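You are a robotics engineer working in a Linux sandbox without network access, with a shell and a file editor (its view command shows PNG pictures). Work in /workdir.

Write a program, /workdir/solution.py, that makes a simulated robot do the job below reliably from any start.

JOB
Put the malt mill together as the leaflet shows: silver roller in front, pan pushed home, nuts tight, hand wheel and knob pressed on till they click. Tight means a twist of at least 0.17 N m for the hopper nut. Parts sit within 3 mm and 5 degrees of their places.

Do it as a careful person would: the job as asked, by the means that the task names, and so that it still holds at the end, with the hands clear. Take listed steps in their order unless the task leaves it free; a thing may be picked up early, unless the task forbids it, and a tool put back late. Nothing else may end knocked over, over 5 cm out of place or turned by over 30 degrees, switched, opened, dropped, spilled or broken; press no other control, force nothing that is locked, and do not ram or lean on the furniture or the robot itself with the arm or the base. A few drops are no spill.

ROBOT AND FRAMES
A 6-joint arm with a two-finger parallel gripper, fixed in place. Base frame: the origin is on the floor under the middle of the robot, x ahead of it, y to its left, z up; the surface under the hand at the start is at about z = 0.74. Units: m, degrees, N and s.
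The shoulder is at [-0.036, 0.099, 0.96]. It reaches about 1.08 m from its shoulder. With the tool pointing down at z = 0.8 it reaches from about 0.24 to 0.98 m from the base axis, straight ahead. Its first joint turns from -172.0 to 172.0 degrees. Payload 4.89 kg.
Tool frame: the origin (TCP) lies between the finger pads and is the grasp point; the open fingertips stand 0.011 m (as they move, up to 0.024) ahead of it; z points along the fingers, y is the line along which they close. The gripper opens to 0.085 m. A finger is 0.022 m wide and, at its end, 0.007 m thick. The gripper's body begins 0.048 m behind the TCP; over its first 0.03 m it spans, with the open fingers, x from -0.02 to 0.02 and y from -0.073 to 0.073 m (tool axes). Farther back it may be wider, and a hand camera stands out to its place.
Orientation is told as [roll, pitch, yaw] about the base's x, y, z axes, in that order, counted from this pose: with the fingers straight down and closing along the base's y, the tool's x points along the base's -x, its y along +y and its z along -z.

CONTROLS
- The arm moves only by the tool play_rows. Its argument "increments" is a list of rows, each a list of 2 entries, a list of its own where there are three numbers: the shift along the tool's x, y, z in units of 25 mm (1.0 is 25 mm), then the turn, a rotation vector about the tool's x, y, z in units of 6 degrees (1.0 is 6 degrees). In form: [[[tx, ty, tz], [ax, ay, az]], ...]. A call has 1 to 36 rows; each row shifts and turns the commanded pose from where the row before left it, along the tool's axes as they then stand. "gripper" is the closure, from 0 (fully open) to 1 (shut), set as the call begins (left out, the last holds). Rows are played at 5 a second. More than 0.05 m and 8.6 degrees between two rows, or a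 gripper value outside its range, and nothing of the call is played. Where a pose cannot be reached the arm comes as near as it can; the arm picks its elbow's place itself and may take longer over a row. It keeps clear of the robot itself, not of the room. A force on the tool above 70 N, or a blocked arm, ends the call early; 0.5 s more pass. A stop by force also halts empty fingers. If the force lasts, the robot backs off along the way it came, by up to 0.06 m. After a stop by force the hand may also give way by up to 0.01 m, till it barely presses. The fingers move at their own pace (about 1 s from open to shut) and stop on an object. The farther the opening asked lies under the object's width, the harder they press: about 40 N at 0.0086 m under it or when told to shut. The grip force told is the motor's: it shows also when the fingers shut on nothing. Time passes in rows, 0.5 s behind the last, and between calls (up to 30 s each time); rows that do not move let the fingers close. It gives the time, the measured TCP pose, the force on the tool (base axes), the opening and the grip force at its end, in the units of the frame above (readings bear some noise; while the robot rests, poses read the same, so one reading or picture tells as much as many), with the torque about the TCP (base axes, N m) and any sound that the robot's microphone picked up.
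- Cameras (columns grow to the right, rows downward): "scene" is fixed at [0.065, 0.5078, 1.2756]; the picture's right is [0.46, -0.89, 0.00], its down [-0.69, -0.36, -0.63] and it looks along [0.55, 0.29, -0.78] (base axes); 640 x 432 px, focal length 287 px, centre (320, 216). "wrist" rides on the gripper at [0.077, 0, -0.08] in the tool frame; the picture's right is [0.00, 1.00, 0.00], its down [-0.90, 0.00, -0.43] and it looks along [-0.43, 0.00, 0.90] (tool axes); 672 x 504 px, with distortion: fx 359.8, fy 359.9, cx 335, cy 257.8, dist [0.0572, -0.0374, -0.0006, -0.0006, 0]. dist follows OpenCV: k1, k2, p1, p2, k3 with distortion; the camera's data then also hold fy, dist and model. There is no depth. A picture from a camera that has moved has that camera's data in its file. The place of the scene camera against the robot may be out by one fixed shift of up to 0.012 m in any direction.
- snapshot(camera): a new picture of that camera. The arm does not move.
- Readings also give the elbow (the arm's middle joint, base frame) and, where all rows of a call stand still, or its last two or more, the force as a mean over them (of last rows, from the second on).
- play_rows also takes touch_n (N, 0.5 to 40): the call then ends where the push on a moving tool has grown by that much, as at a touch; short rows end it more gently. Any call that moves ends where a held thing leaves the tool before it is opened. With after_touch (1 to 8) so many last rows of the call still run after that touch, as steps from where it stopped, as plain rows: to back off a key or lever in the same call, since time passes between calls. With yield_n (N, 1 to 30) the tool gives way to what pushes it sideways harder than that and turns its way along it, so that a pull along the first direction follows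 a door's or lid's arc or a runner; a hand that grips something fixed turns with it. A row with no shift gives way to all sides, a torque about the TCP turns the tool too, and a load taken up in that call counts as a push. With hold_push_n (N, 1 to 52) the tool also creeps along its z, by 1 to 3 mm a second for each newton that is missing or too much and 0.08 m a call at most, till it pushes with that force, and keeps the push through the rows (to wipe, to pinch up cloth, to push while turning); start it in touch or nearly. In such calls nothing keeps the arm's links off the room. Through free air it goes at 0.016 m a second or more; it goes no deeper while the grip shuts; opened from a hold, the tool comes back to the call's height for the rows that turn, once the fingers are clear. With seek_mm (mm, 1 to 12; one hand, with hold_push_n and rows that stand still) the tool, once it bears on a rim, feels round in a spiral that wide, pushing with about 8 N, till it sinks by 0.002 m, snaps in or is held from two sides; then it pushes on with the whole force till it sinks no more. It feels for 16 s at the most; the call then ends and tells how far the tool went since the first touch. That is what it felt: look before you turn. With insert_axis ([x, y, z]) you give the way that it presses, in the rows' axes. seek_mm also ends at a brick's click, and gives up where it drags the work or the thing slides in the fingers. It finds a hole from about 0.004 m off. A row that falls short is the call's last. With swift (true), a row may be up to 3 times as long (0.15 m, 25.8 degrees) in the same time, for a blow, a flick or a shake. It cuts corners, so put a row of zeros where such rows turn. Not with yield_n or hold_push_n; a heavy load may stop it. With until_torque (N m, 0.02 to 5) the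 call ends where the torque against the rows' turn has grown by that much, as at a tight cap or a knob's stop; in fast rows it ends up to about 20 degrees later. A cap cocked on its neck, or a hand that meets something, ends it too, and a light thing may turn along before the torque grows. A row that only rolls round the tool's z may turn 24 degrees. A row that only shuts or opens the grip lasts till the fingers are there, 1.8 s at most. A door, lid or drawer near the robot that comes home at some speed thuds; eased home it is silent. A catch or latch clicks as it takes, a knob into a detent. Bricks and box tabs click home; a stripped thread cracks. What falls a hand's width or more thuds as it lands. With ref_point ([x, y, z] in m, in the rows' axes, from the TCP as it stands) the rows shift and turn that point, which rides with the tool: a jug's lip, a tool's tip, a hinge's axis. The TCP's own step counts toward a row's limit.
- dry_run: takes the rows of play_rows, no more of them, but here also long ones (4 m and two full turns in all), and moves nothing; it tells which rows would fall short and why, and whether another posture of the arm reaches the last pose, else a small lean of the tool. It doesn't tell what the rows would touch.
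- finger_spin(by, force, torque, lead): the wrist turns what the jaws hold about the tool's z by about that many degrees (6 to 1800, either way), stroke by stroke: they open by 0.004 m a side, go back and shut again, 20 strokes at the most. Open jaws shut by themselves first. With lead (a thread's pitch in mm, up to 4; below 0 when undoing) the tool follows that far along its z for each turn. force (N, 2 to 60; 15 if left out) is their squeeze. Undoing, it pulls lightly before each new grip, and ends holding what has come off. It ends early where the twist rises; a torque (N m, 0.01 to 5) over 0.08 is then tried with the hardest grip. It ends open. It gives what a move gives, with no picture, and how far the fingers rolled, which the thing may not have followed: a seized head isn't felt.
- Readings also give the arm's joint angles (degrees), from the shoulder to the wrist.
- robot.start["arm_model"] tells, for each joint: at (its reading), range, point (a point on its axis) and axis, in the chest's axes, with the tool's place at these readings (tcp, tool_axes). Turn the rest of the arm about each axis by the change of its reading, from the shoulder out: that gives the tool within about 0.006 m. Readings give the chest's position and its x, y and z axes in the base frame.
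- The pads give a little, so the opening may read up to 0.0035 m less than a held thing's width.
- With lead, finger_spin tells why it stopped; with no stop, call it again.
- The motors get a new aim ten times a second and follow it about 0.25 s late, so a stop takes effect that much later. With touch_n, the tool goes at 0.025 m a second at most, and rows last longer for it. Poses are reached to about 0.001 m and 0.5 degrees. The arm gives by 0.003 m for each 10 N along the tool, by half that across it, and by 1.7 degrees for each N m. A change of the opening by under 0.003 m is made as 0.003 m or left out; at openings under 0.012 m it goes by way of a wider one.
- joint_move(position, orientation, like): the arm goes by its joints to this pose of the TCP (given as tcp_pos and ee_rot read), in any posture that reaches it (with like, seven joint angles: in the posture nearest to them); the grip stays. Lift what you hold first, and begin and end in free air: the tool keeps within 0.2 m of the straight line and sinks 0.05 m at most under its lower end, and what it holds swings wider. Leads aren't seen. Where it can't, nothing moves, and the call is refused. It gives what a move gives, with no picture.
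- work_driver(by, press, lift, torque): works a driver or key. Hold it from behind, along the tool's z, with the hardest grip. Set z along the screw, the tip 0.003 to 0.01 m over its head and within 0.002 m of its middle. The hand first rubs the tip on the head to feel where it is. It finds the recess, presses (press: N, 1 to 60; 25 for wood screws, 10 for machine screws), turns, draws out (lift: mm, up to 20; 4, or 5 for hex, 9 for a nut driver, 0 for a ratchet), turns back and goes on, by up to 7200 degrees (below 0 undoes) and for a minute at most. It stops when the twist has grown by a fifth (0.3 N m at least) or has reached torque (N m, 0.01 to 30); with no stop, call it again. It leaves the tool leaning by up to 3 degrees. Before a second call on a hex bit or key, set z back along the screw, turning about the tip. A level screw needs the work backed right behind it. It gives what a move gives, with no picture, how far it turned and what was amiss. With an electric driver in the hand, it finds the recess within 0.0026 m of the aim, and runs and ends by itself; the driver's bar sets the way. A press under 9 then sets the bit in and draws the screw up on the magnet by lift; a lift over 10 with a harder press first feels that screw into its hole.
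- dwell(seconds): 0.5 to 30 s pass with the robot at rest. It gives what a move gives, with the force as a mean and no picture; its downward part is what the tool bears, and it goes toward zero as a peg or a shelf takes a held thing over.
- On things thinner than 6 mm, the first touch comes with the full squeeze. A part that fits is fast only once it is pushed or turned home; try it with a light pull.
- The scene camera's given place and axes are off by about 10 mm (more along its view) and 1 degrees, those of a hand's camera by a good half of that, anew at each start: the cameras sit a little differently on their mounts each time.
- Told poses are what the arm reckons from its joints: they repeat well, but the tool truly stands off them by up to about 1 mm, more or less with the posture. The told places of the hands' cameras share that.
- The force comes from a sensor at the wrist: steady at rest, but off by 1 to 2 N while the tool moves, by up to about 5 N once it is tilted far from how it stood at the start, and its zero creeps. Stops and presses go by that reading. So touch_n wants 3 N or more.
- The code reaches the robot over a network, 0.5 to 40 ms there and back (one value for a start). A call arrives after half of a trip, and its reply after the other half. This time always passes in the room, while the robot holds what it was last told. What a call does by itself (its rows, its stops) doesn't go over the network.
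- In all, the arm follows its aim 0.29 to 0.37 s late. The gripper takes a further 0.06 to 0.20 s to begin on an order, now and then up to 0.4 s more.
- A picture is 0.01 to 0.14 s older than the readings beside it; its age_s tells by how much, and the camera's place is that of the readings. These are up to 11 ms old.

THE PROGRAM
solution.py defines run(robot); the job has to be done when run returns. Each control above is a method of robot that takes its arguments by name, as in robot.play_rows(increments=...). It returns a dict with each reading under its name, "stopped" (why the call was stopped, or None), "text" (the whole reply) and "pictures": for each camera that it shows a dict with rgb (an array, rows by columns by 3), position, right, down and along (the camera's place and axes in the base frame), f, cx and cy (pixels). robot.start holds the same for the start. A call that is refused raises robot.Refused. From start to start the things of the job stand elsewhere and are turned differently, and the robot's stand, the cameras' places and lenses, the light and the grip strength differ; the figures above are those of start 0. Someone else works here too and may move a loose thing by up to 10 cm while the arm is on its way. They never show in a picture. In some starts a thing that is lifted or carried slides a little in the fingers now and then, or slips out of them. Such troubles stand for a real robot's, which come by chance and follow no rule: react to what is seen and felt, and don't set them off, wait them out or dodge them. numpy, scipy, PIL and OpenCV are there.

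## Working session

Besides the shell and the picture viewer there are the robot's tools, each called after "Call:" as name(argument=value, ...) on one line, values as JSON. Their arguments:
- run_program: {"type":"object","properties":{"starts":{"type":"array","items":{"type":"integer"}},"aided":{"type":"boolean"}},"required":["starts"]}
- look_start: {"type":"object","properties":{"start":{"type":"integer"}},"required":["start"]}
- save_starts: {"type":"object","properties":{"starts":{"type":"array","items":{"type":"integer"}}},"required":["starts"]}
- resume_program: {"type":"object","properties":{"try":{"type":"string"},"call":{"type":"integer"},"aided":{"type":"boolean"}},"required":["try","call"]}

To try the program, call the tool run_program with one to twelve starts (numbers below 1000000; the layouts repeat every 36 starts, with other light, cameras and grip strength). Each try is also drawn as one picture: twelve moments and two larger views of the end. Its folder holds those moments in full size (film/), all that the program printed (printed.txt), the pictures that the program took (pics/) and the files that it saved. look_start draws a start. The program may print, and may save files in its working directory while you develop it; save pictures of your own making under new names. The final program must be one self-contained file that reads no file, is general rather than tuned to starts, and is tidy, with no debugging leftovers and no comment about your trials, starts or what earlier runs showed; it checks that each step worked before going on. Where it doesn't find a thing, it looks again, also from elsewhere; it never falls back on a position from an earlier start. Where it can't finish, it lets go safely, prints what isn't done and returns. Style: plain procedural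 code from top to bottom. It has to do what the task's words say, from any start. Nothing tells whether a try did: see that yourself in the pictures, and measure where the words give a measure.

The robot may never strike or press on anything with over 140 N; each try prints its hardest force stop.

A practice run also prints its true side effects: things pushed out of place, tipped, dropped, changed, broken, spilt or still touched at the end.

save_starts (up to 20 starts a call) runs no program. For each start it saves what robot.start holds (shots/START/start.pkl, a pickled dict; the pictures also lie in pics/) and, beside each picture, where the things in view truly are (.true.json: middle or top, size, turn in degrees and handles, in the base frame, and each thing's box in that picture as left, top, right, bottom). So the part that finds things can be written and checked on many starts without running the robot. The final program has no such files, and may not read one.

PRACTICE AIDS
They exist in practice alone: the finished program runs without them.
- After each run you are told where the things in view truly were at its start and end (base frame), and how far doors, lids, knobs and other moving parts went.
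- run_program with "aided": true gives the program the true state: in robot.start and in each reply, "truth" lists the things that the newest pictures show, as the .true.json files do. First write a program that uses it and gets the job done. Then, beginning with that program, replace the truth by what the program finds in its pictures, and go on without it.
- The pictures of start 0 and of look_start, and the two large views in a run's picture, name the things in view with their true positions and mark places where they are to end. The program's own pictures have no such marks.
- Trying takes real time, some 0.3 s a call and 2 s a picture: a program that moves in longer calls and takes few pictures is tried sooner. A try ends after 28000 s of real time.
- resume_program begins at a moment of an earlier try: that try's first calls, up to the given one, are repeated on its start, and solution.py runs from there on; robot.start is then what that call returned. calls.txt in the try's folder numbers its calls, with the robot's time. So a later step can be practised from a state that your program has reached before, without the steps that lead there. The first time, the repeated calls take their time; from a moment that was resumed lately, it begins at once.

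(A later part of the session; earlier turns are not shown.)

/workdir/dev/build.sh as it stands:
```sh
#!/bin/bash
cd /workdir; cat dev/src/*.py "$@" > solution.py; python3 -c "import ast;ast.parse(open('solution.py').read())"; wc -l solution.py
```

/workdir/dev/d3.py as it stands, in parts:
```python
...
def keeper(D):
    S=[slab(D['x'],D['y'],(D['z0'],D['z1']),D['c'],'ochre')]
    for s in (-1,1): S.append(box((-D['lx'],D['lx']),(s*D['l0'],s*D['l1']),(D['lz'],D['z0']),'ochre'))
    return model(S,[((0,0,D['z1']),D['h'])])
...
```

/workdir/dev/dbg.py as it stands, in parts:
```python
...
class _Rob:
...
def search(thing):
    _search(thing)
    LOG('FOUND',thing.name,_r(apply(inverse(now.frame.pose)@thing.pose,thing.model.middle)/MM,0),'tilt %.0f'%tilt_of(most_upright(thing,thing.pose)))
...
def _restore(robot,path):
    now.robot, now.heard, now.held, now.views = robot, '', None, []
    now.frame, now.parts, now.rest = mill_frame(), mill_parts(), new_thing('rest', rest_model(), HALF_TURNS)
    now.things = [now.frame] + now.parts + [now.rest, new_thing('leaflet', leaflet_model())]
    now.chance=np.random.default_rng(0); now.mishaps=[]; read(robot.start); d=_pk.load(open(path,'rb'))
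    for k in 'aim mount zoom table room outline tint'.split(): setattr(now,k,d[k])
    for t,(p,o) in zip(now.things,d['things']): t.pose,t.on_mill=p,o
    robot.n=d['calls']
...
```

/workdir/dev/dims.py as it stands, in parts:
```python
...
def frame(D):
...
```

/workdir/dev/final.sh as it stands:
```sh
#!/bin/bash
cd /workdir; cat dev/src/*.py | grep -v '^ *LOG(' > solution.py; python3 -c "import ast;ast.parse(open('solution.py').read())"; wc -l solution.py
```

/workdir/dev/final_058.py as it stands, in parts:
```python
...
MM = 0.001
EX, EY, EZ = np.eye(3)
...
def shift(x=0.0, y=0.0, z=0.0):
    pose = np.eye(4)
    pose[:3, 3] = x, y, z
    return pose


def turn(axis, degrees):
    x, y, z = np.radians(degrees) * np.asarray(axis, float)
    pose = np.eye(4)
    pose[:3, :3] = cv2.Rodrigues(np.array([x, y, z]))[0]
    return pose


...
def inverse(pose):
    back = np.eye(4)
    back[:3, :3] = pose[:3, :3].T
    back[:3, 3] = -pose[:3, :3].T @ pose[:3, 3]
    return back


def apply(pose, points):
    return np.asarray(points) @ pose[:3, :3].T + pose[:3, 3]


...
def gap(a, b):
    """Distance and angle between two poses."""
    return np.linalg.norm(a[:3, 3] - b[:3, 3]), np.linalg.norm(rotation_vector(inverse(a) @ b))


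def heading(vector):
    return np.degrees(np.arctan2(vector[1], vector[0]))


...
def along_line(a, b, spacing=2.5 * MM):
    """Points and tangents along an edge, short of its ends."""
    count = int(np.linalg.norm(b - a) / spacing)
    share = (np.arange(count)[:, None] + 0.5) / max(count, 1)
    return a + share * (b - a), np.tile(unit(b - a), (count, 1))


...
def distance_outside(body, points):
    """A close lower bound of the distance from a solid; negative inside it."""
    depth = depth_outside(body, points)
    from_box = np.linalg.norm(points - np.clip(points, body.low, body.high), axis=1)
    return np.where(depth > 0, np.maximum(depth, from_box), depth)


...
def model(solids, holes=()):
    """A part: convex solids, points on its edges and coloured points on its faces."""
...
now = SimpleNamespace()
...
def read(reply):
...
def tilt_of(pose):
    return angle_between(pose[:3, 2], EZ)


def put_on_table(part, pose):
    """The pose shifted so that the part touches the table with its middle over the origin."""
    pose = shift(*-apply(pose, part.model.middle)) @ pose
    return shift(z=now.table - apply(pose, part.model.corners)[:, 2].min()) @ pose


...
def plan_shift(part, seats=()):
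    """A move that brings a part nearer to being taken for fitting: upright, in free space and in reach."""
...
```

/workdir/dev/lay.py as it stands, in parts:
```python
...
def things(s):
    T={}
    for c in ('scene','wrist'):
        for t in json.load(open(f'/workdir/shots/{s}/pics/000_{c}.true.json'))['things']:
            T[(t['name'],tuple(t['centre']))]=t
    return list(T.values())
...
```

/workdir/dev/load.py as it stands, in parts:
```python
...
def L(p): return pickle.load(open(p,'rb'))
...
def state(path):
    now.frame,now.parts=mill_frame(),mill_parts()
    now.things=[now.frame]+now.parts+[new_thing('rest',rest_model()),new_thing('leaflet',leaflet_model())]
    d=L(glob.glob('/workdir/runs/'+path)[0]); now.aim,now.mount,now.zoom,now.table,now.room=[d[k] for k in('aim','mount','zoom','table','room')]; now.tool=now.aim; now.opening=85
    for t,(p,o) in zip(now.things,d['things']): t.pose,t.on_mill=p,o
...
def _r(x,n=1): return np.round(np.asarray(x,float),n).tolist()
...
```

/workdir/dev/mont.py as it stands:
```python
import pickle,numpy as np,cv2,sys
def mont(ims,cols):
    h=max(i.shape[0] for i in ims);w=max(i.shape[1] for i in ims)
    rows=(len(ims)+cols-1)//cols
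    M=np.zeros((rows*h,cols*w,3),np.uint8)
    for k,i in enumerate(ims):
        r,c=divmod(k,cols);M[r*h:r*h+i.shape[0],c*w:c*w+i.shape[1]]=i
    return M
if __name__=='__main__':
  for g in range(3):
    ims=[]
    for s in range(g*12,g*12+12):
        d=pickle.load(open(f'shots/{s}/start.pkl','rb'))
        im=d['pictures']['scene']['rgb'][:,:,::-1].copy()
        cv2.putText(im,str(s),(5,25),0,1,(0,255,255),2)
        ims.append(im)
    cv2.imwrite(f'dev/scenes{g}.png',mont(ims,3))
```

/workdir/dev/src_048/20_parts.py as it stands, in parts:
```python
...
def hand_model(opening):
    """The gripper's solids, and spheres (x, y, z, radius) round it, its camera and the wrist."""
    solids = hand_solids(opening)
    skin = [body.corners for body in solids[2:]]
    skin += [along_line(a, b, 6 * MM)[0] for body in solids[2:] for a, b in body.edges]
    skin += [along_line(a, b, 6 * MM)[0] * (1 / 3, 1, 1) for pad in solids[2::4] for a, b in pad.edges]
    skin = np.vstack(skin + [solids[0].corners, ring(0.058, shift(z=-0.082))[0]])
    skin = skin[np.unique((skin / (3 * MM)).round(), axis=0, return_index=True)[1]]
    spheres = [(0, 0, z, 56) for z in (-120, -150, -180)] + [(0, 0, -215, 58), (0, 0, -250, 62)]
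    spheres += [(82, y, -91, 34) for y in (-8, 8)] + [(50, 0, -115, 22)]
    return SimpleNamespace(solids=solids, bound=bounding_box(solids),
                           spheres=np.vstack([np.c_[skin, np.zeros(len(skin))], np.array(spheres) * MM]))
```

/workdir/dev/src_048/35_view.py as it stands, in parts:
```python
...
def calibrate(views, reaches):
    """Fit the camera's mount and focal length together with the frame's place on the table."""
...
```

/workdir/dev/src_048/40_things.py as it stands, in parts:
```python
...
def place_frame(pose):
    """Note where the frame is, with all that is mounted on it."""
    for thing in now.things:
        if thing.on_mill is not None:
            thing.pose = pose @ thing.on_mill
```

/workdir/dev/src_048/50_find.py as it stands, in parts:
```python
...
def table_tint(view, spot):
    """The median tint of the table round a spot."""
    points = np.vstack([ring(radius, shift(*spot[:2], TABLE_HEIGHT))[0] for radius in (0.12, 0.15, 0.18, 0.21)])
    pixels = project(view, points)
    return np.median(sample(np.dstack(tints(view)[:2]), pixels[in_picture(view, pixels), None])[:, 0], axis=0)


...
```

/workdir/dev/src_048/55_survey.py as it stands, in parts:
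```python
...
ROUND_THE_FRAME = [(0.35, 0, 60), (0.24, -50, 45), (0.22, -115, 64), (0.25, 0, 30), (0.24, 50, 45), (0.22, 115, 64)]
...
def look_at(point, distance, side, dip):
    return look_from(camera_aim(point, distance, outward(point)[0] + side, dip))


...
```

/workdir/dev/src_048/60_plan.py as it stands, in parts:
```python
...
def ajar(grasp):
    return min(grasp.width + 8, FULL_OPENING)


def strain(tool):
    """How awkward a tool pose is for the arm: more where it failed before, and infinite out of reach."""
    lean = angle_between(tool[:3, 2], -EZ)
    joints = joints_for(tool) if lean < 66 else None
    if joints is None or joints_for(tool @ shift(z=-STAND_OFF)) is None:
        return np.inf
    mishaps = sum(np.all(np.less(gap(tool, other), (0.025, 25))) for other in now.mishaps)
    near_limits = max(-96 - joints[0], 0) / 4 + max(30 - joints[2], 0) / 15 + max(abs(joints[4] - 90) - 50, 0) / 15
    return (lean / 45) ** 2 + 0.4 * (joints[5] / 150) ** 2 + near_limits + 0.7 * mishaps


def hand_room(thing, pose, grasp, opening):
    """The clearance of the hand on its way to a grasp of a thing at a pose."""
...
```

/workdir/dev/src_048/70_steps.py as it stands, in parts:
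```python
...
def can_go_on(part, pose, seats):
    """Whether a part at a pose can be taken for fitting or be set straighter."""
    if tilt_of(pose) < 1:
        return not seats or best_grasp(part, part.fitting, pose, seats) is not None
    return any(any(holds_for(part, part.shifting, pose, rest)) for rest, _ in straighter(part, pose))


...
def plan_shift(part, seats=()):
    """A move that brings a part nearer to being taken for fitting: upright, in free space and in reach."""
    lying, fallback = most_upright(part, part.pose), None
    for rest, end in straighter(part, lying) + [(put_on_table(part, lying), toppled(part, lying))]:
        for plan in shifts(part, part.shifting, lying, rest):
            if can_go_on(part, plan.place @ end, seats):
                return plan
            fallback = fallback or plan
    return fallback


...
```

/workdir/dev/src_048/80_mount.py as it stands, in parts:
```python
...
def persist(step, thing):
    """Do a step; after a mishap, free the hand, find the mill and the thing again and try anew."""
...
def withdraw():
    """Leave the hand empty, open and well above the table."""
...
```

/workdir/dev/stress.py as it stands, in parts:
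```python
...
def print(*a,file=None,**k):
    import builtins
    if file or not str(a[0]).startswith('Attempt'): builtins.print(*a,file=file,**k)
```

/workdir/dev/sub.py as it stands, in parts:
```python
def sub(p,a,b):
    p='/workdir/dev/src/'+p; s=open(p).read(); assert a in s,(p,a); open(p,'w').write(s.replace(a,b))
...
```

```bash
cd /workdir && cat dev/dbg.py | sed -n 1,200p | grep -n "def _restore" -A22; grep -n "class _Rob" -A30 dev/dbg.py | cut -c1-200; ls -d runs/*_start* | awk -F'start' '$2%36==15{print $0}' | tail -5; cat dev/load.py | head -30 | cut -c1-200
```

```text
58:def _restore(robot,path):
59-    now.robot, now.heard, now.held, now.views = robot, '', None, []
60-    now.frame, now.parts, now.rest = mill_frame(), mill_parts(), new_thing('rest', rest_model(), HALF_TURNS)
61-    now.things = [now.frame] + now.parts + [now.rest, new_thing('leaflet', leaflet_model())]
62-    now.chance=np.random.default_rng(0); now.mishaps=[]; read(robot.start); d=_pk.load(open(path,'rb'))
63-    for k in 'aim mount zoom table room outline tint'.split(): setattr(now,k,d[k])
64-    for t,(p,o) in zip(now.things,d['things']): t.pose,t.on_mill=p,o
65-    robot.n=d['calls']
66-_run=run
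67-def run(robot):
68-    _run(_Rob(robot))
69-    LOG('END cpu %.0f'%_tm.process_time(),'#%d'%now.robot.n,'mount',_d(np.eye(4),now.mount),'%.4f %.4f'%(now.zoom,now.table))
14:class _Rob:
15-    def __init__(s,r): s.r=r; s.start=r.start; s.Refused=r.Refused; s.n=0
16-    def __getattr__(s,k):
17-        def f(**a):
18-            o=getattr(s.r,k)(**a); s.n+=1
19-            if k=='snapshot':
20-                p=o['pictures'][a['camera']]
21-                _pk.dump(dict(_state(),pic={x:y for x,y in p.items() if x!='rgb'},truth=o.get('truth')),_vf); _vf.flush()
22-                LOG('#%d'%s.n,'look')
23-            else:
24-                opts={x:y for x,y in a.items() if x!='increments'}
25-                extra={x:y for x,y in o.items() if x not in ('stopped','text','time_s','tcp_pos','ee_rot','force','torque','grip_width','finger_force','joint angles','elbow',"joints allow a turn ab
26-                if (opts and (set(opts)-{'gripper','until_torque'})) or o.get('stopped') or extra:
27-                    print('%6.1f'%o['time_s'],'#%d'%s.n,len(a.get('increments',[])),{x:(_r(y,2) if not isinstance(y,bool) else y) for x,y in opts.items()},'F',_r(o['force']),'w',round(o['grip_width
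28-            return o
29-        return f
30-_fit=fit
31-def fit(views,part,pose,spread,*a,**k):
32-    p,s=_fit(views,part,pose,spread,*a,**k)
33-    if spread is ON_TABLE and s>0.5:
34-        t=([t for t in now.things if t.model is part]+[now.frame])[0]; LOG('   fit',t.name,_m(pose,p,t),'%.2f'%s)
35-    return p,s
36-def _wrap(name):
37-    g=globals()[name]
38-    def f(*a,**k):
39-        LOG('>',name,*[x.name for x in a if hasattr(x,'name')],'#%d'%now.robot.n,'cpu %.0f'%_tm.process_time())
40-        if name in('mount_part','face_frame'): _pk.dump(_state(),open('state_%d.pkl'%now.robot.n,'wb'))
41-        return g(*a,**k)
42-    globals()[name]=f
43-for _n in 'take release set_down line_up mount_part face_frame search find_mill clear_hand plan_shift seek withdraw examine'.split(): _wrap(_n)
44-_take=take
runs/030_start15
runs/039_start87
runs/040_start123
runs/060_start947643
runs/061_start947643
import glob,pickle,time,sys
sys.path.insert(0,'/workdir/dev')
for f in sorted(glob.glob('/workdir/dev/src/*.py')): exec(compile(open(f).read(),f,'exec'))
from mont import mont
def L(p): return pickle.load(open(p,'rb'))
def loadview(p,own=False):
    d=L(p);v=make_view(d['pic']);v.rgb=d['pic']['rgb'];v.tool=d['tool'];v.hand=[(hand_model(round(d['opening'])),d['tool'])];v.truth=d.get('truth');v.d=d
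    if own: now.mount,now.zoom=d['mount'],d['zoom']
    mount(v);return v
def draw(view,items,s=1,pad=15,gain=1.3,size=None,full=False,others=()):
    px=np.vstack([project(view,apply(p,visible_edges(view,m,p,others)[0])) for m,p in items]+[np.zeros((0,2))])
    if full or not len(px): x0,y0,x1,y1=0,0,672,504
    else: x0,y0=np.maximum(px.min(0)-pad,0).astype(int);x1,y1=(px.max(0)+pad).astype(int)
    im=view.rgb[y0:y1,x0:x1,::-1]
    if size: s=size/max(im.shape[:2])
    im=cv2.resize(np.clip(im*gain,0,255).astype(np.uint8),None,fx=s,fy=s,interpolation=cv2.INTER_CUBIC if s>1 else cv2.INTER_AREA)
    for u,v in (px-[x0,y0]+0.5)*s-0.5: cv2.circle(im,(int(u*16),int(v*16)),12 if s>1.5 else 6,(255,0,255),-1,cv2.LINE_AA,4)
    return im
now.things,now.held,now.room,now.table,now.mount,now.zoom=[],None,None,0.74,np.eye(4),1.0
def state(path):
    now.frame,now.parts=mill_frame(),mill_parts()
    now.things=[now.frame]+now.parts+[new_thing('rest',rest_model()),new_thing('leaflet',leaflet_model())]
    d=L(glob.glob('/workdir/runs/'+path)[0]); now.aim,now.mount,now.zoom,now.table,now.room=[d[k] for k in('aim','mount','zoom','table','room')]; now.tool=now.aim; now.opening=85
    for t,(p,o) in zip(now.things,d['things']): t.pose,t.on_mill=p,o
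np.set_printoptions(precision=3,suppress=True,linewidth=160)
VERB=False;now.mishaps=[];now.chance=np.random.default_rng(0)
def LOG(*a):
    if VERB: print(*a)
def _r(x,n=1): return np.round(np.asarray(x,float),n).tolist()
_NAMES={'mill frame':'frame','grist pan':'pan','drive roller':'silver roller','idle roller':'black roller','bearing keeper':'keeper','malt hopper':'hopper','finger guard':'guard','hopper lid':'lid','h
```

```bash
cd /workdir
python3 - <<'E'
exec(open('/workdir/dev/sub.py').read())
sub('20_parts.py','''    skin += [along_line(a, b, 6 * MM)[0] for body in solids[2:] for a, b in body.edges]
    skin += [along_line(a, b, 6 * MM)[0] * (1 / 3, 1, 1) for pad in solids[2::4] for a, b in pad.edges]
''','''    skin += [along_line(a, b, 6 * MM)[0] * (across, 1, 1)
             for body in solids[2:] for a, b in body.edges for across in (1, 1 / 3)]
''')
sub('60_plan.py','''def strain(tool):
''','''def mishaps_near(tool):
    return sum(np.all(np.less(gap(tool, other), (0.025, 25))) for other in now.mishaps)


def strain(tool):
''')
sub('60_plan.py','''    mishaps = sum(np.all(np.less(gap(tool, other), (0.025, 25))) for other in now.mishaps)
''','')
sub('60_plan.py','near_limits + 0.7 * mishaps','near_limits + 0.7 * mishaps_near(tool)')
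sub('70_steps.py','''            if can_go_on(part, plan.place @ end, seats):
                return plan
            fallback = fallback or plan
''','''            if mishaps_near(plan.origin @ plan.grasp.pose) < 2 and can_go_on(part, plan.place @ end, seats):
                return plan
            fallback = fallback or plan
''')
E
diff -r dev/src dev/src_048
cat > /tmp/c2.py <<'E'
exec(open('/workdir/dev/load.py').read())
old={}; exec(open('/workdir/dev/final_058.py').read(),old)
new_hand=hand_model
print('points',len(old['hand_model'](31).spheres),len(hand_model(31).spheres))
p=sorted(glob.glob('/workdir/runs/040_start123/state_*.pkl'),key=lambda s:int(s.split('_')[-1][:-4]))
state(p[1].split('runs/')[1]); d=L(p[1]); now.outline=d['outline']; now.rest=now.things[-2]
for t in now.things: print(t.name, None if t.pose is None else (_r(apply(t.pose,t.model.middle),3), round(heading(t.pose[:3,0]))),end='; ')
print()
# nominal fitting clearances, old and new
keep=[(t.pose,t.on_mill) for t in now.things]
for part in now.parts:
    res=[]
    for hm in old['hand_model'],new_hand:
        hand_model=hm
        res.append([round(max(hand_room(part,now.frame.pose@s,g,ajar(g)) for s in part.seats)/MM,1) for g in part.fitting[:6]])
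    print(part.name,res)
    part.on_mill=part.seats[0]; part.pose=now.frame.pose@part.seats[0]
E
python3 /tmp/c2.py
```

```text
diff -r dev/src/20_parts.py dev/src_048/20_parts.py
115,116c115,116
<     skin += [along_line(a, b, 6 * MM)[0] * (across, 1, 1)
<              for body in solids[2:] for a, b in body.edges for across in (1, 1 / 3)]
---
>     skin += [along_line(a, b, 6 * MM)[0] for body in solids[2:] for a, b in body.edges]
>     skin += [along_line(a, b, 6 * MM)[0] * (1 / 3, 1, 1) for pad in solids[2::4] for a, b in pad.edges]
diff -r dev/src/60_plan.py dev/src_048/60_plan.py
12,15d11
< def mishaps_near(tool):
<     return sum(np.all(np.less(gap(tool, other), (0.025, 25))) for other in now.mishaps)
< 
< 
21a18
>     mishaps = sum(np.all(np.less(gap(tool, other), (0.025, 25))) for other in now.mishaps)
23c20
<     return (lean / 45) ** 2 + 0.4 * (joints[5] / 150) ** 2 + near_limits + 0.7 * mishaps_near(tool)
---
>     return (lean / 45) ** 2 + 0.4 * (joints[5] / 150) ** 2 + near_limits + 0.7 * mishaps
diff -r dev/src/70_steps.py dev/src_048/70_steps.py
239c239
<             if mishaps_near(plan.origin @ plan.grasp.pose) < 2 and can_go_on(part, plan.place @ end, seats):
---
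>             if can_go_on(part, plan.place @ end, seats):
points 702 994
frame ([0.454, 0.623, 0.809], -40); pan ([0.445, 0.612, 0.772], -40); black roller ([0.622, 0.486, 0.761], 152); silver roller ([0.602, 0.404, 0.761], -28); keeper ([0.299, 0.518, 0.754], 61); keeper ([0.385, 0.316, 0.754], 63); hopper ([0.325, 0.777, 0.776], 148); nut ([0.255, 0.444, 0.751], -3); nut ([0.314, 0.378, 0.752], -4); guard ([0.167, 0.725, 0.751], 20); lid ([-0.051, 0.806, 0.753], 59); knob ([0.116, 0.806, 0.752], -1); hand wheel ([0.554, 0.283, 0.759], -41); rest ([0.612, 0.445, 0.742], 152); leaflet ([0.76, 0.64, 0.869], -44); 
pan [[np.float64(12.0), -1000.0, -1000.0, -1000.0], [np.float64(12.0), -1000.0, -1000.0, -1000.0]]
black roller [[np.float64(2.6), np.float64(2.6), np.float64(11.2), np.float64(11.2), np.float64(1.4), np.float64(1.4)], [np.float64(2.6), np.float64(2.6), np.float64(11.2), np.float64(11.2), np.float64(1.4), np.float64(1.4)]]
silver roller [[np.float64(3.3), np.float64(3.3), np.float64(5.9), np.float64(5.9), np.float64(3.3), np.float64(3.3)], [np.float64(3.3), np.float64(3.3), np.float64(5.9), np.float64(5.9), np.float64(3.3), np.float64(3.3)]]
keeper [[np.float64(2.0), np.float64(2.0)], [np.float64(2.0), np.float64(2.0)]]
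keeper [[np.float64(2.0), np.float64(2.0)], [np.float64(2.0), np.float64(2.0)]]
hopper [[40.0, 40.0], [40.0, 40.0]]
nut [[np.float64(9.6)], [np.float64(9.6)]]
nut [[np.float64(9.6)], [np.float64(9.6)]]
guard [[np.float64(12.0), np.float64(12.0)], [np.float64(12.0), np.float64(12.0)]]
lid [[np.float64(14.7), np.float64(14.7), np.float64(7.9), np.float64(7.9), np.float64(6.5), np.float64(6.5)], [np.float64(14.7), np.float64(14.7), np.float64(7.9), np.float64(7.9), np.float64(6.5), np.float64(6.5)]]
knob [[np.float64(11.1), np.float64(11.1)], [np.float64(11.1), np.float64(11.1)]]
hand wheel [[np.float64(11.1), np.float64(11.1)], [np.float64(11.1), np.float64(11.1)]]
```

```bash
cd /workdir && cat > /tmp/c3.py <<'E'
exec(open('/workdir/dev/load.py').read())
old={}; exec(open('/workdir/dev/final_058.py').read(),old)
new_hand=hand_model
p=sorted(glob.glob('/workdir/runs/040_start123/state_*.pkl'),key=lambda s:int(s.split('_')[-1][:-4]))
state(p[1].split('runs/')[1]); d=L(p[1]); now.outline=d['outline']; now.rest=now.things[-2]
for part in now.parts[:4]: part.on_mill=part.seats[0]; part.pose=now.frame.pose@part.seats[0]
K=now.parts[4]
K.pose=shift(0.544,0.469)@put_on_table(K,turn(EZ,-31)@turn(EX,180))
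seats=[now.frame.pose@s for s in K.seats]
def exact(plan):
    h=new_hand(round(plan.grasp.opening)); least=1
    for t in now.things:
        if t is K: continue
        pts=np.vstack([t.model.edge,t.model.face]+[b.corners for b in t.model.solids])
        for back in np.arange(0,0.071,0.005):
            loc=apply(inverse(plan.origin@plan.grasp.pose@shift(z=-back))@t.pose,pts)
            least=min(least,min(distance_outside(b,loc).min() for b in h.solids))
    return round(least/MM,1)
for name,hm in ('old',old['hand_model']),('new',new_hand):
    hand_model=hm; now.mishaps=[]
    for k in range(7):
        t0=time.time(); plan=plan_shift(K,seats); T=plan.origin@plan.grasp.pose
        print(name,k,_r(T[:3,3]/MM),'z',_r(T[:3,2],2),'w',plan.grasp.width,'tilt after',round(tilt_of(plan.goal)),'exact',exact(plan),'cost %.1f cpu %.0f'%(plan.cost,time.time()-t0))
        now.mishaps.append(T)
E
python3 /tmp/c3.py
```

```text
old 0 [545.2, 471.0, 775.0] z [0.36, 0.61, -0.71] w 22 tilt after 75 exact 13.2 cost 3.5 cpu 1
old 1 [528.2, 442.7, 775.0] z [0.36, 0.61, -0.71] w 22 tilt after 75 exact 14.6 cost 3.5 cpu 1
old 2 [545.2, 471.0, 775.0] z [0.36, 0.61, -0.71] w 22 tilt after 75 exact 13.2 cost 4.2 cpu 1
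old 3 [528.2, 442.7, 775.0] z [0.36, 0.61, -0.71] w 22 tilt after 75 exact 14.6 cost 4.2 cpu 1
old 4 [542.8, 467.0, 775.0] z [-0.36, -0.61, -0.71] w 22 tilt after 75 exact -7.3 cost 4.7 cpu 2
old 5 [542.8, 467.0, 775.0] z [-0.36, -0.61, -0.71] w 22 tilt after 75 exact -7.3 cost 5.4 cpu 2
old 6 [542.8, 467.0, 775.0] z [-0.36, -0.61, -0.71] w 22 tilt after 90 exact -7.3 cost 3.4 cpu 2
new 0 [545.2, 471.0, 775.0] z [0.36, 0.61, -0.71] w 22 tilt after 75 exact 13.2 cost 3.5 cpu 1
new 1 [528.2, 442.7, 775.0] z [0.36, 0.61, -0.71] w 22 tilt after 75 exact 14.6 cost 3.5 cpu 1
new 2 [545.2, 471.0, 775.0] z [0.36, 0.61, -0.71] w 22 tilt after 75 exact 13.2 cost 4.2 cpu 1
new 3 [528.2, 442.7, 775.0] z [0.36, 0.61, -0.71] w 22 tilt after 75 exact 14.6 cost 4.2 cpu 1
new 4 [540.7, 463.5, 778.2] z [-0.26, -0.43, -0.87] w 22 tilt after 90 exact 12.1 cost 3.4 cpu 2
new 5 [540.7, 463.5, 778.2] z [-0.26, -0.43, -0.87] w 22 tilt after 90 exact 12.1 cost 4.1 cpu 2
new 6 [528.2, 442.7, 775.0] z [0.36, 0.61, -0.71] w 22 tilt after 90 exact 14.6 cost 3.1 cpu 3
```

```bash
cd /workdir && sed -i 's/^for name,hm in .*/for name,hm,yaw,tl in [(n,h,y,t) for y,t in ((149,0),(149,1),(-31,-1)) for n,h in (("old",old["hand_model"]),("new",new_hand))]:\n    K.pose=shift(0.544,0.469)@put_on_table(K,turn(EZ,yaw)@turn(EX,180+tl)); print(yaw,tl)/; s/range(7)/range(4)/' /tmp/c3.py && python3 /tmp/c3.py
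```

```text
149 0
old 0 [545.2, 471.0, 775.0] z [0.36, 0.61, -0.71] w 22 tilt after 75 exact 13.2 cost 3.5 cpu 1
old 1 [528.2, 442.7, 775.0] z [0.36, 0.61, -0.71] w 22 tilt after 75 exact 14.6 cost 3.5 cpu 1
old 2 [545.2, 471.0, 775.0] z [0.36, 0.61, -0.71] w 22 tilt after 75 exact 13.2 cost 4.2 cpu 1
old 3 [528.2, 442.7, 775.0] z [0.36, 0.61, -0.71] w 22 tilt after 75 exact 14.6 cost 4.2 cpu 1
149 0
new 0 [545.2, 471.0, 775.0] z [0.36, 0.61, -0.71] w 22 tilt after 75 exact 13.2 cost 3.5 cpu 1
new 1 [528.2, 442.7, 775.0] z [0.36, 0.61, -0.71] w 22 tilt after 75 exact 14.6 cost 3.5 cpu 1
new 2 [545.2, 471.0, 775.0] z [0.36, 0.61, -0.71] w 22 tilt after 75 exact 13.2 cost 4.2 cpu 1
new 3 [528.2, 442.7, 775.0] z [0.36, 0.61, -0.71] w 22 tilt after 75 exact 14.6 cost 4.2 cpu 1
149 1
old 0 [545.4, 471.3, 775.6] z [0.36, 0.6, -0.72] w 22 tilt after 75 exact 13.4 cost 3.4 cpu 1
old 1 [528.4, 443.0, 776.2] z [0.36, 0.6, -0.72] w 22 tilt after 75 exact 14.8 cost 3.4 cpu 1
old 2 [526.7, 440.2, 772.1] z [0.44, 0.73, -0.52] w 22 tilt after 75 exact 14.0 cost 4.0 cpu 1
old 3 [545.4, 471.3, 775.6] z [0.36, 0.6, -0.72] w 22 tilt after 75 exact 13.4 cost 4.1 cpu 1
149 1
new 0 [545.4, 471.3, 775.6] z [0.36, 0.6, -0.72] w 22 tilt after 75 exact 13.4 cost 3.4 cpu 1
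new 1 [528.4, 443.0, 776.2] z [0.36, 0.6, -0.72] w 22 tilt after 75 exact 14.8 cost 3.4 cpu 1
new 2 [526.7, 440.2, 772.1] z [0.44, 0.73, -0.52] w 22 tilt after 75 exact 14.0 cost 4.0 cpu 1
new 3 [545.4, 471.3, 775.6] z [0.36, 0.6, -0.72] w 22 tilt after 75 exact 13.4 cost 4.1 cpu 1
-31 -1
old 0 [545.4, 471.3, 775.6] z [0.36, 0.6, -0.72] w 22 tilt after 75 exact 13.4 cost 3.4 cpu 1
old 1 [528.4, 443.0, 776.2] z [0.36, 0.6, -0.72] w 22 tilt after 75 exact 14.8 cost 3.4 cpu 1
old 2 [526.7, 440.2, 772.1] z [0.44, 0.73, -0.52] w 22 tilt after 75 exact 14.0 cost 4.0 cpu 1
old 3 [545.4, 471.3, 775.6] z [0.36, 0.6, -0.72] w 22 tilt after 75 exact 13.4 cost 4.1 cpu 1
-31 -1
new 0 [545.4, 471.3, 775.6] z [0.36, 0.6, -0.72] w 22 tilt after 75 exact 13.4 cost 3.4 cpu 1
new 1 [528.4, 443.0, 776.2] z [0.36, 0.6, -0.72] w 22 tilt after 75 exact 14.8 cost 3.4 cpu 1
new 2 [526.7, 440.2, 772.1] z [0.44, 0.73, -0.52] w 22 tilt after 75 exact 14.0 cost 4.0 cpu 1
new 3 [545.4, 471.3, 775.6] z [0.36, 0.6, -0.72] w 22 tilt after 75 exact 13.4 cost 4.1 cpu 1
```

```bash
cd /workdir && sed -i 's/((149,0),(149,1),(-31,-1))/((149,-1),(149,-2.5))/; s/range(4)/range(8)/' /tmp/c3.py && python3 /tmp/c3.py
```

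```text
149 -1
old 0 [545.0, 470.7, 775.7] z [0.37, 0.62, -0.69] w 22 tilt after 77 exact 13.4 cost 3.6 cpu 1
old 1 [528.0, 442.4, 775.1] z [0.37, 0.62, -0.69] w 22 tilt after 77 exact 14.6 cost 3.7 cpu 1
old 2 [528.0, 442.4, 775.1] z [0.37, 0.62, -0.69] w 22 tilt after 77 exact 14.6 cost 4.1 cpu 1
old 3 [545.0, 470.7, 775.7] z [0.37, 0.62, -0.69] w 22 tilt after 77 exact 13.4 cost 4.3 cpu 1
old 4 [528.0, 442.4, 775.1] z [0.37, 0.62, -0.69] w 22 tilt after 77 exact 14.6 cost 4.4 cpu 1
old 5 [528.0, 442.4, 775.1] z [0.37, 0.62, -0.69] w 22 tilt after 77 exact 14.6 cost 4.8 cpu 1
old 6 [540.4, 463.1, 778.7] z [-0.25, -0.42, -0.87] w 22 tilt after 90 exact 12.4 cost 3.3 cpu 2
old 7 [557.4, 491.4, 779.3] z [-0.25, -0.42, -0.87] w 22 tilt after 90 exact -0.7 cost 3.7 cpu 2
149 -1
new 0 [545.0, 470.7, 775.7] z [0.37, 0.62, -0.69] w 22 tilt after 77 exact 13.4 cost 3.6 cpu 1
new 1 [528.0, 442.4, 775.1] z [0.37, 0.62, -0.69] w 22 tilt after 77 exact 14.6 cost 3.7 cpu 1
new 2 [528.0, 442.4, 775.1] z [0.37, 0.62, -0.69] w 22 tilt after 77 exact 14.6 cost 4.1 cpu 1
new 3 [545.0, 470.7, 775.7] z [0.37, 0.62, -0.69] w 22 tilt after 77 exact 13.4 cost 4.3 cpu 1
new 4 [528.0, 442.4, 775.1] z [0.37, 0.62, -0.69] w 22 tilt after 77 exact 14.6 cost 4.4 cpu 1
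new 5 [528.0, 442.4, 775.1] z [0.37, 0.62, -0.69] w 22 tilt after 77 exact 14.6 cost 4.8 cpu 1
new 6 [540.4, 463.1, 778.7] z [-0.25, -0.42, -0.87] w 22 tilt after 90 exact 12.4 cost 3.3 cpu 2
new 7 [540.4, 463.1, 778.7] z [-0.25, -0.42, -0.87] w 22 tilt after 90 exact 12.4 cost 4.0 cpu 2
149 -2.5
old 0 [544.7, 470.2, 776.6] z [0.38, 0.63, -0.68] w 22 tilt after 80 exact 13.5 cost 3.8 cpu 1
old 1 [527.7, 441.9, 775.1] z [0.38, 0.63, -0.68] w 22 tilt after 80 exact 14.6 cost 4.0 cpu 1
old 2 [527.7, 441.9, 775.1] z [0.38, 0.63, -0.68] w 22 tilt after 80 exact 14.6 cost 4.0 cpu 1
old 3 [544.7, 470.2, 776.6] z [0.38, 0.63, -0.68] w 22 tilt after 80 exact 13.5 cost 4.5 cpu 1
old 4 [527.7, 441.9, 775.1] z [0.38, 0.63, -0.68] w 22 tilt after 80 exact 14.6 cost 4.7 cpu 1
old 5 [527.7, 441.9, 775.1] z [0.38, 0.63, -0.68] w 22 tilt after 80 exact 14.6 cost 4.7 cpu 1
old 6 [540.1, 462.5, 779.4] z [-0.24, -0.4, -0.89] w 22 tilt after 90 exact 13.0 cost 3.3 cpu 2
old 7 [557.1, 490.8, 780.8] z [-0.24, -0.4, -0.89] w 22 tilt after 90 exact -0.1 cost 4.0 cpu 2
149 -2.5
new 0 [544.7, 470.2, 776.6] z [0.38, 0.63, -0.68] w 22 tilt after 80 exact 13.5 cost 3.8 cpu 1
new 1 [527.7, 441.9, 775.1] z [0.38, 0.63, -0.68] w 22 tilt after 80 exact 14.6 cost 4.0 cpu 1
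new 2 [527.7, 441.9, 775.1] z [0.38, 0.63, -0.68] w 22 tilt after 80 exact 14.6 cost 4.0 cpu 1
new 3 [544.7, 470.2, 776.6] z [0.38, 0.63, -0.68] w 22 tilt after 80 exact 13.5 cost 4.5 cpu 1
new 4 [527.7, 441.9, 775.1] z [0.38, 0.63, -0.68] w 22 tilt after 80 exact 14.6 cost 4.7 cpu 1
new 5 [527.7, 441.9, 775.1] z [0.38, 0.63, -0.68] w 22 tilt after 80 exact 14.6 cost 4.7 cpu 1
new 6 [540.1, 462.5, 779.4] z [-0.24, -0.4, -0.89] w 22 tilt after 90 exact 13.0 cost 3.3 cpu 2
new 7 [540.1, 462.5, 779.4] z [-0.24, -0.4, -0.89] w 22 tilt after 90 exact 13.0 cost 4.0 cpu 2
```

```bash
cd /workdir && P=$(ls runs/040_start123/state_*.pkl | sort -t_ -k3 -n | sed -n 2p) && echo $P && cat > dev/res2.py <<E
def run(robot):
    robot=_Rob(robot)
    _restore(robot,'/workdir/$P'); now.aim=now.tool; now.mount,now.zoom=np.eye(4),1.0; robot.n=147
    frame=now.frame
    for p in now.parts[:4]: p.on_mill=p.seats[0]
    place_frame(frame.pose); K=now.parts[4]; K.pose=shift(.544,.469,now.table)@turn(EZ,-31)
    views=[]
    for place in ROUND_THE_FRAME:
        views+=look_at(apply(frame.pose, frame.model.middle), *place); calibrate(views,(14,10,7,5,3))
    calibrate(views,(3,2,2))
    now.tint=table_tint(views[0], frame.pose[:3,3]); place_frame(frame.pose)
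    try:
        search(K); persist(mount_part,K)
    except Failed as e: print('Stopped',e)
    withdraw()
E
dev/build.sh dev/dbg.py dev/res2.py
```

```text
runs/040_start123/state_51.pkl
2343 solution.py
```

Call:
resume_program(try="060_start947643", call=147)

```text
start 947643: the program ran to its end; ended at 479 s after 73 calls; force stops 0; side effects: none; picture: runs/062_start947643/film.png
truly, at the start (base frame, m): mill frame middle [0.454, 0.622, 0.808], turned -40.0 degrees; grist pan middle [0.24, 0.627, 0.761], turned -54.0 degrees; drive roller middle [0.603, 0.403, 0.762], turned -118.0 degrees; idle roller middle [0.621, 0.486, 0.762], turned -118.0 degrees; bearing keeper middle [0.385, 0.316, 0.755], turned -117.0 degrees; bearing keeper middle [0.299, 0.518, 0.755], turned 61.0 degrees; malt hopper middle [0.326, 0.776, 0.777], turned 148.0 degrees; finger guard middle [0.168, 0.724, 0.751], turned -160.0 degrees; hopper lid middle [-0.051, 0.805, 0.753], turned -121.0 degrees; hopper nut middle [0.256, 0.443, 0.752], turned 155.0 degrees; hopper nut middle [0.314, 0.377, 0.752], turned 78.0 degrees; hand wheel middle [0.554, 0.283, 0.76], turned -42.0 degrees; roller knob middle [0.117, 0.805, 0.753], turned 165.0 degrees
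truly, at the end (base frame, m): mill frame middle [0.454, 0.622, 0.808], turned -40.0 degrees; grist pan middle [0.443, 0.612, 0.773], turned -40.0 degrees; drive roller middle [0.452, 0.603, 0.825], turned 50.0 degrees; idle roller middle [0.455, 0.642, 0.825], turned -130.0 degrees; bearing keeper middle [0.503, 0.583, 0.846], turned -39.0 degrees; bearing keeper middle [0.404, 0.664, 0.846], turned 141.0 degrees; malt hopper middle [0.326, 0.776, 0.777], turned 148.0 degrees; finger guard middle [0.168, 0.724, 0.751], turned -160.0 degrees; hopper lid middle [-0.051, 0.805, 0.753], turned -121.0 degrees; hopper nut middle [0.256, 0.443, 0.752], turned 155.0 degrees; hopper nut middle [0.314, 0.377, 0.752], turned 78.0 degrees; hand wheel middle [0.554, 0.283, 0.76], turned -42.0 degrees; roller knob middle [0.117, 0.805, 0.753], turned 165.0 degrees
```

```bash
cd /workdir && grep -E 'SHIFT|TROUBLE|plan|seated|> take|touch' runs/062_start947643/log.txt | sed 's/, / /g' | cut -c1-150; dev/final.sh && awk 'length>120{print FNR": "length}' solution.py; cp solution.py dev/final_063.py; cp -r dev/src dev/src_063; diff dev/final_058.py solution.py | grep -c '^[<>]'; md5sum solution.py; python3 - <<'E'
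import numpy as np, os, re
used={int(m.group(1)) for d in os.listdir('runs') for m in [re.search(r'start(\d+)',d)] if m}|{int(d) for d in os.listdir('shots') if d.isdigit()}
r=np.random.default_rng()
res=r.permutation(36)
s=[int(36*r.integers(300,27000)+k) for k in res]
assert not used&set(s)
for i in range(3): print(s[12*i:12*i+12])
open('dev/final_starts2.txt','w').write(str(s))
E
```

```text
 371.1 plan keeper None
 371.1 > plan_shift keeper #171 cpu 14
 371.1 SHIFT keeper w 22 to tilt 76
 371.1 > take #171 cpu 15
 383.9 #176 11 {'touch_n': 8.0} F [-1.0 0.9 -0.9] w 30.8  
 387.0 #179 6 {'touch_n': 14.0} F [-0.7 1.1 -3.1] w 21.9  
 399.7 #182 26 {'touch_n': 6.0} F [-0.8 -0.7 3.6] w 21.9 stopped in row 22: the force on the tool changed by as much as was asked; the commanded pose 
 401.0 #183 6 {'touch_n': 6.0} F [-1.3 -0.9 3.6] w 21.9 stopped in row 4: force on the tool chang 
 435.9 plan keeper 0.75
 435.9 > take #198 cpu 26
 450.2 #205 11 {'touch_n': 8.0} F [-0.6 0.5 1.1] w 40.5  
 453.5 #208 6 {'touch_n': 14.0} F [0.1 0.4 -1.6] w 21.9  
 470.1 #215 33 {'touch_n': 12.0} F [-0.9 -0.6 4.7] w 21.9  
 473.5 seated keeper [-0.8 0.3 0.4 -0.0 -0.0 0.1] 0.91
2244 solution.py
13
9ab8251884b15fc198bd8d2d8978ffd5  solution.py
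[864823, 363699, 877122, 497603, 358250, 25432, 782570, 690472, 623513, 154480, 943626, 294470]
[25066, 606022, 518991, 223654, 275677, 220797, 316482, 534941, 222407, 671472, 832616, 251024]
[603687, 505531, 660444, 740903, 455689, 408648, 757123, 647725, 676425, 603740, 317085, 667625]
```

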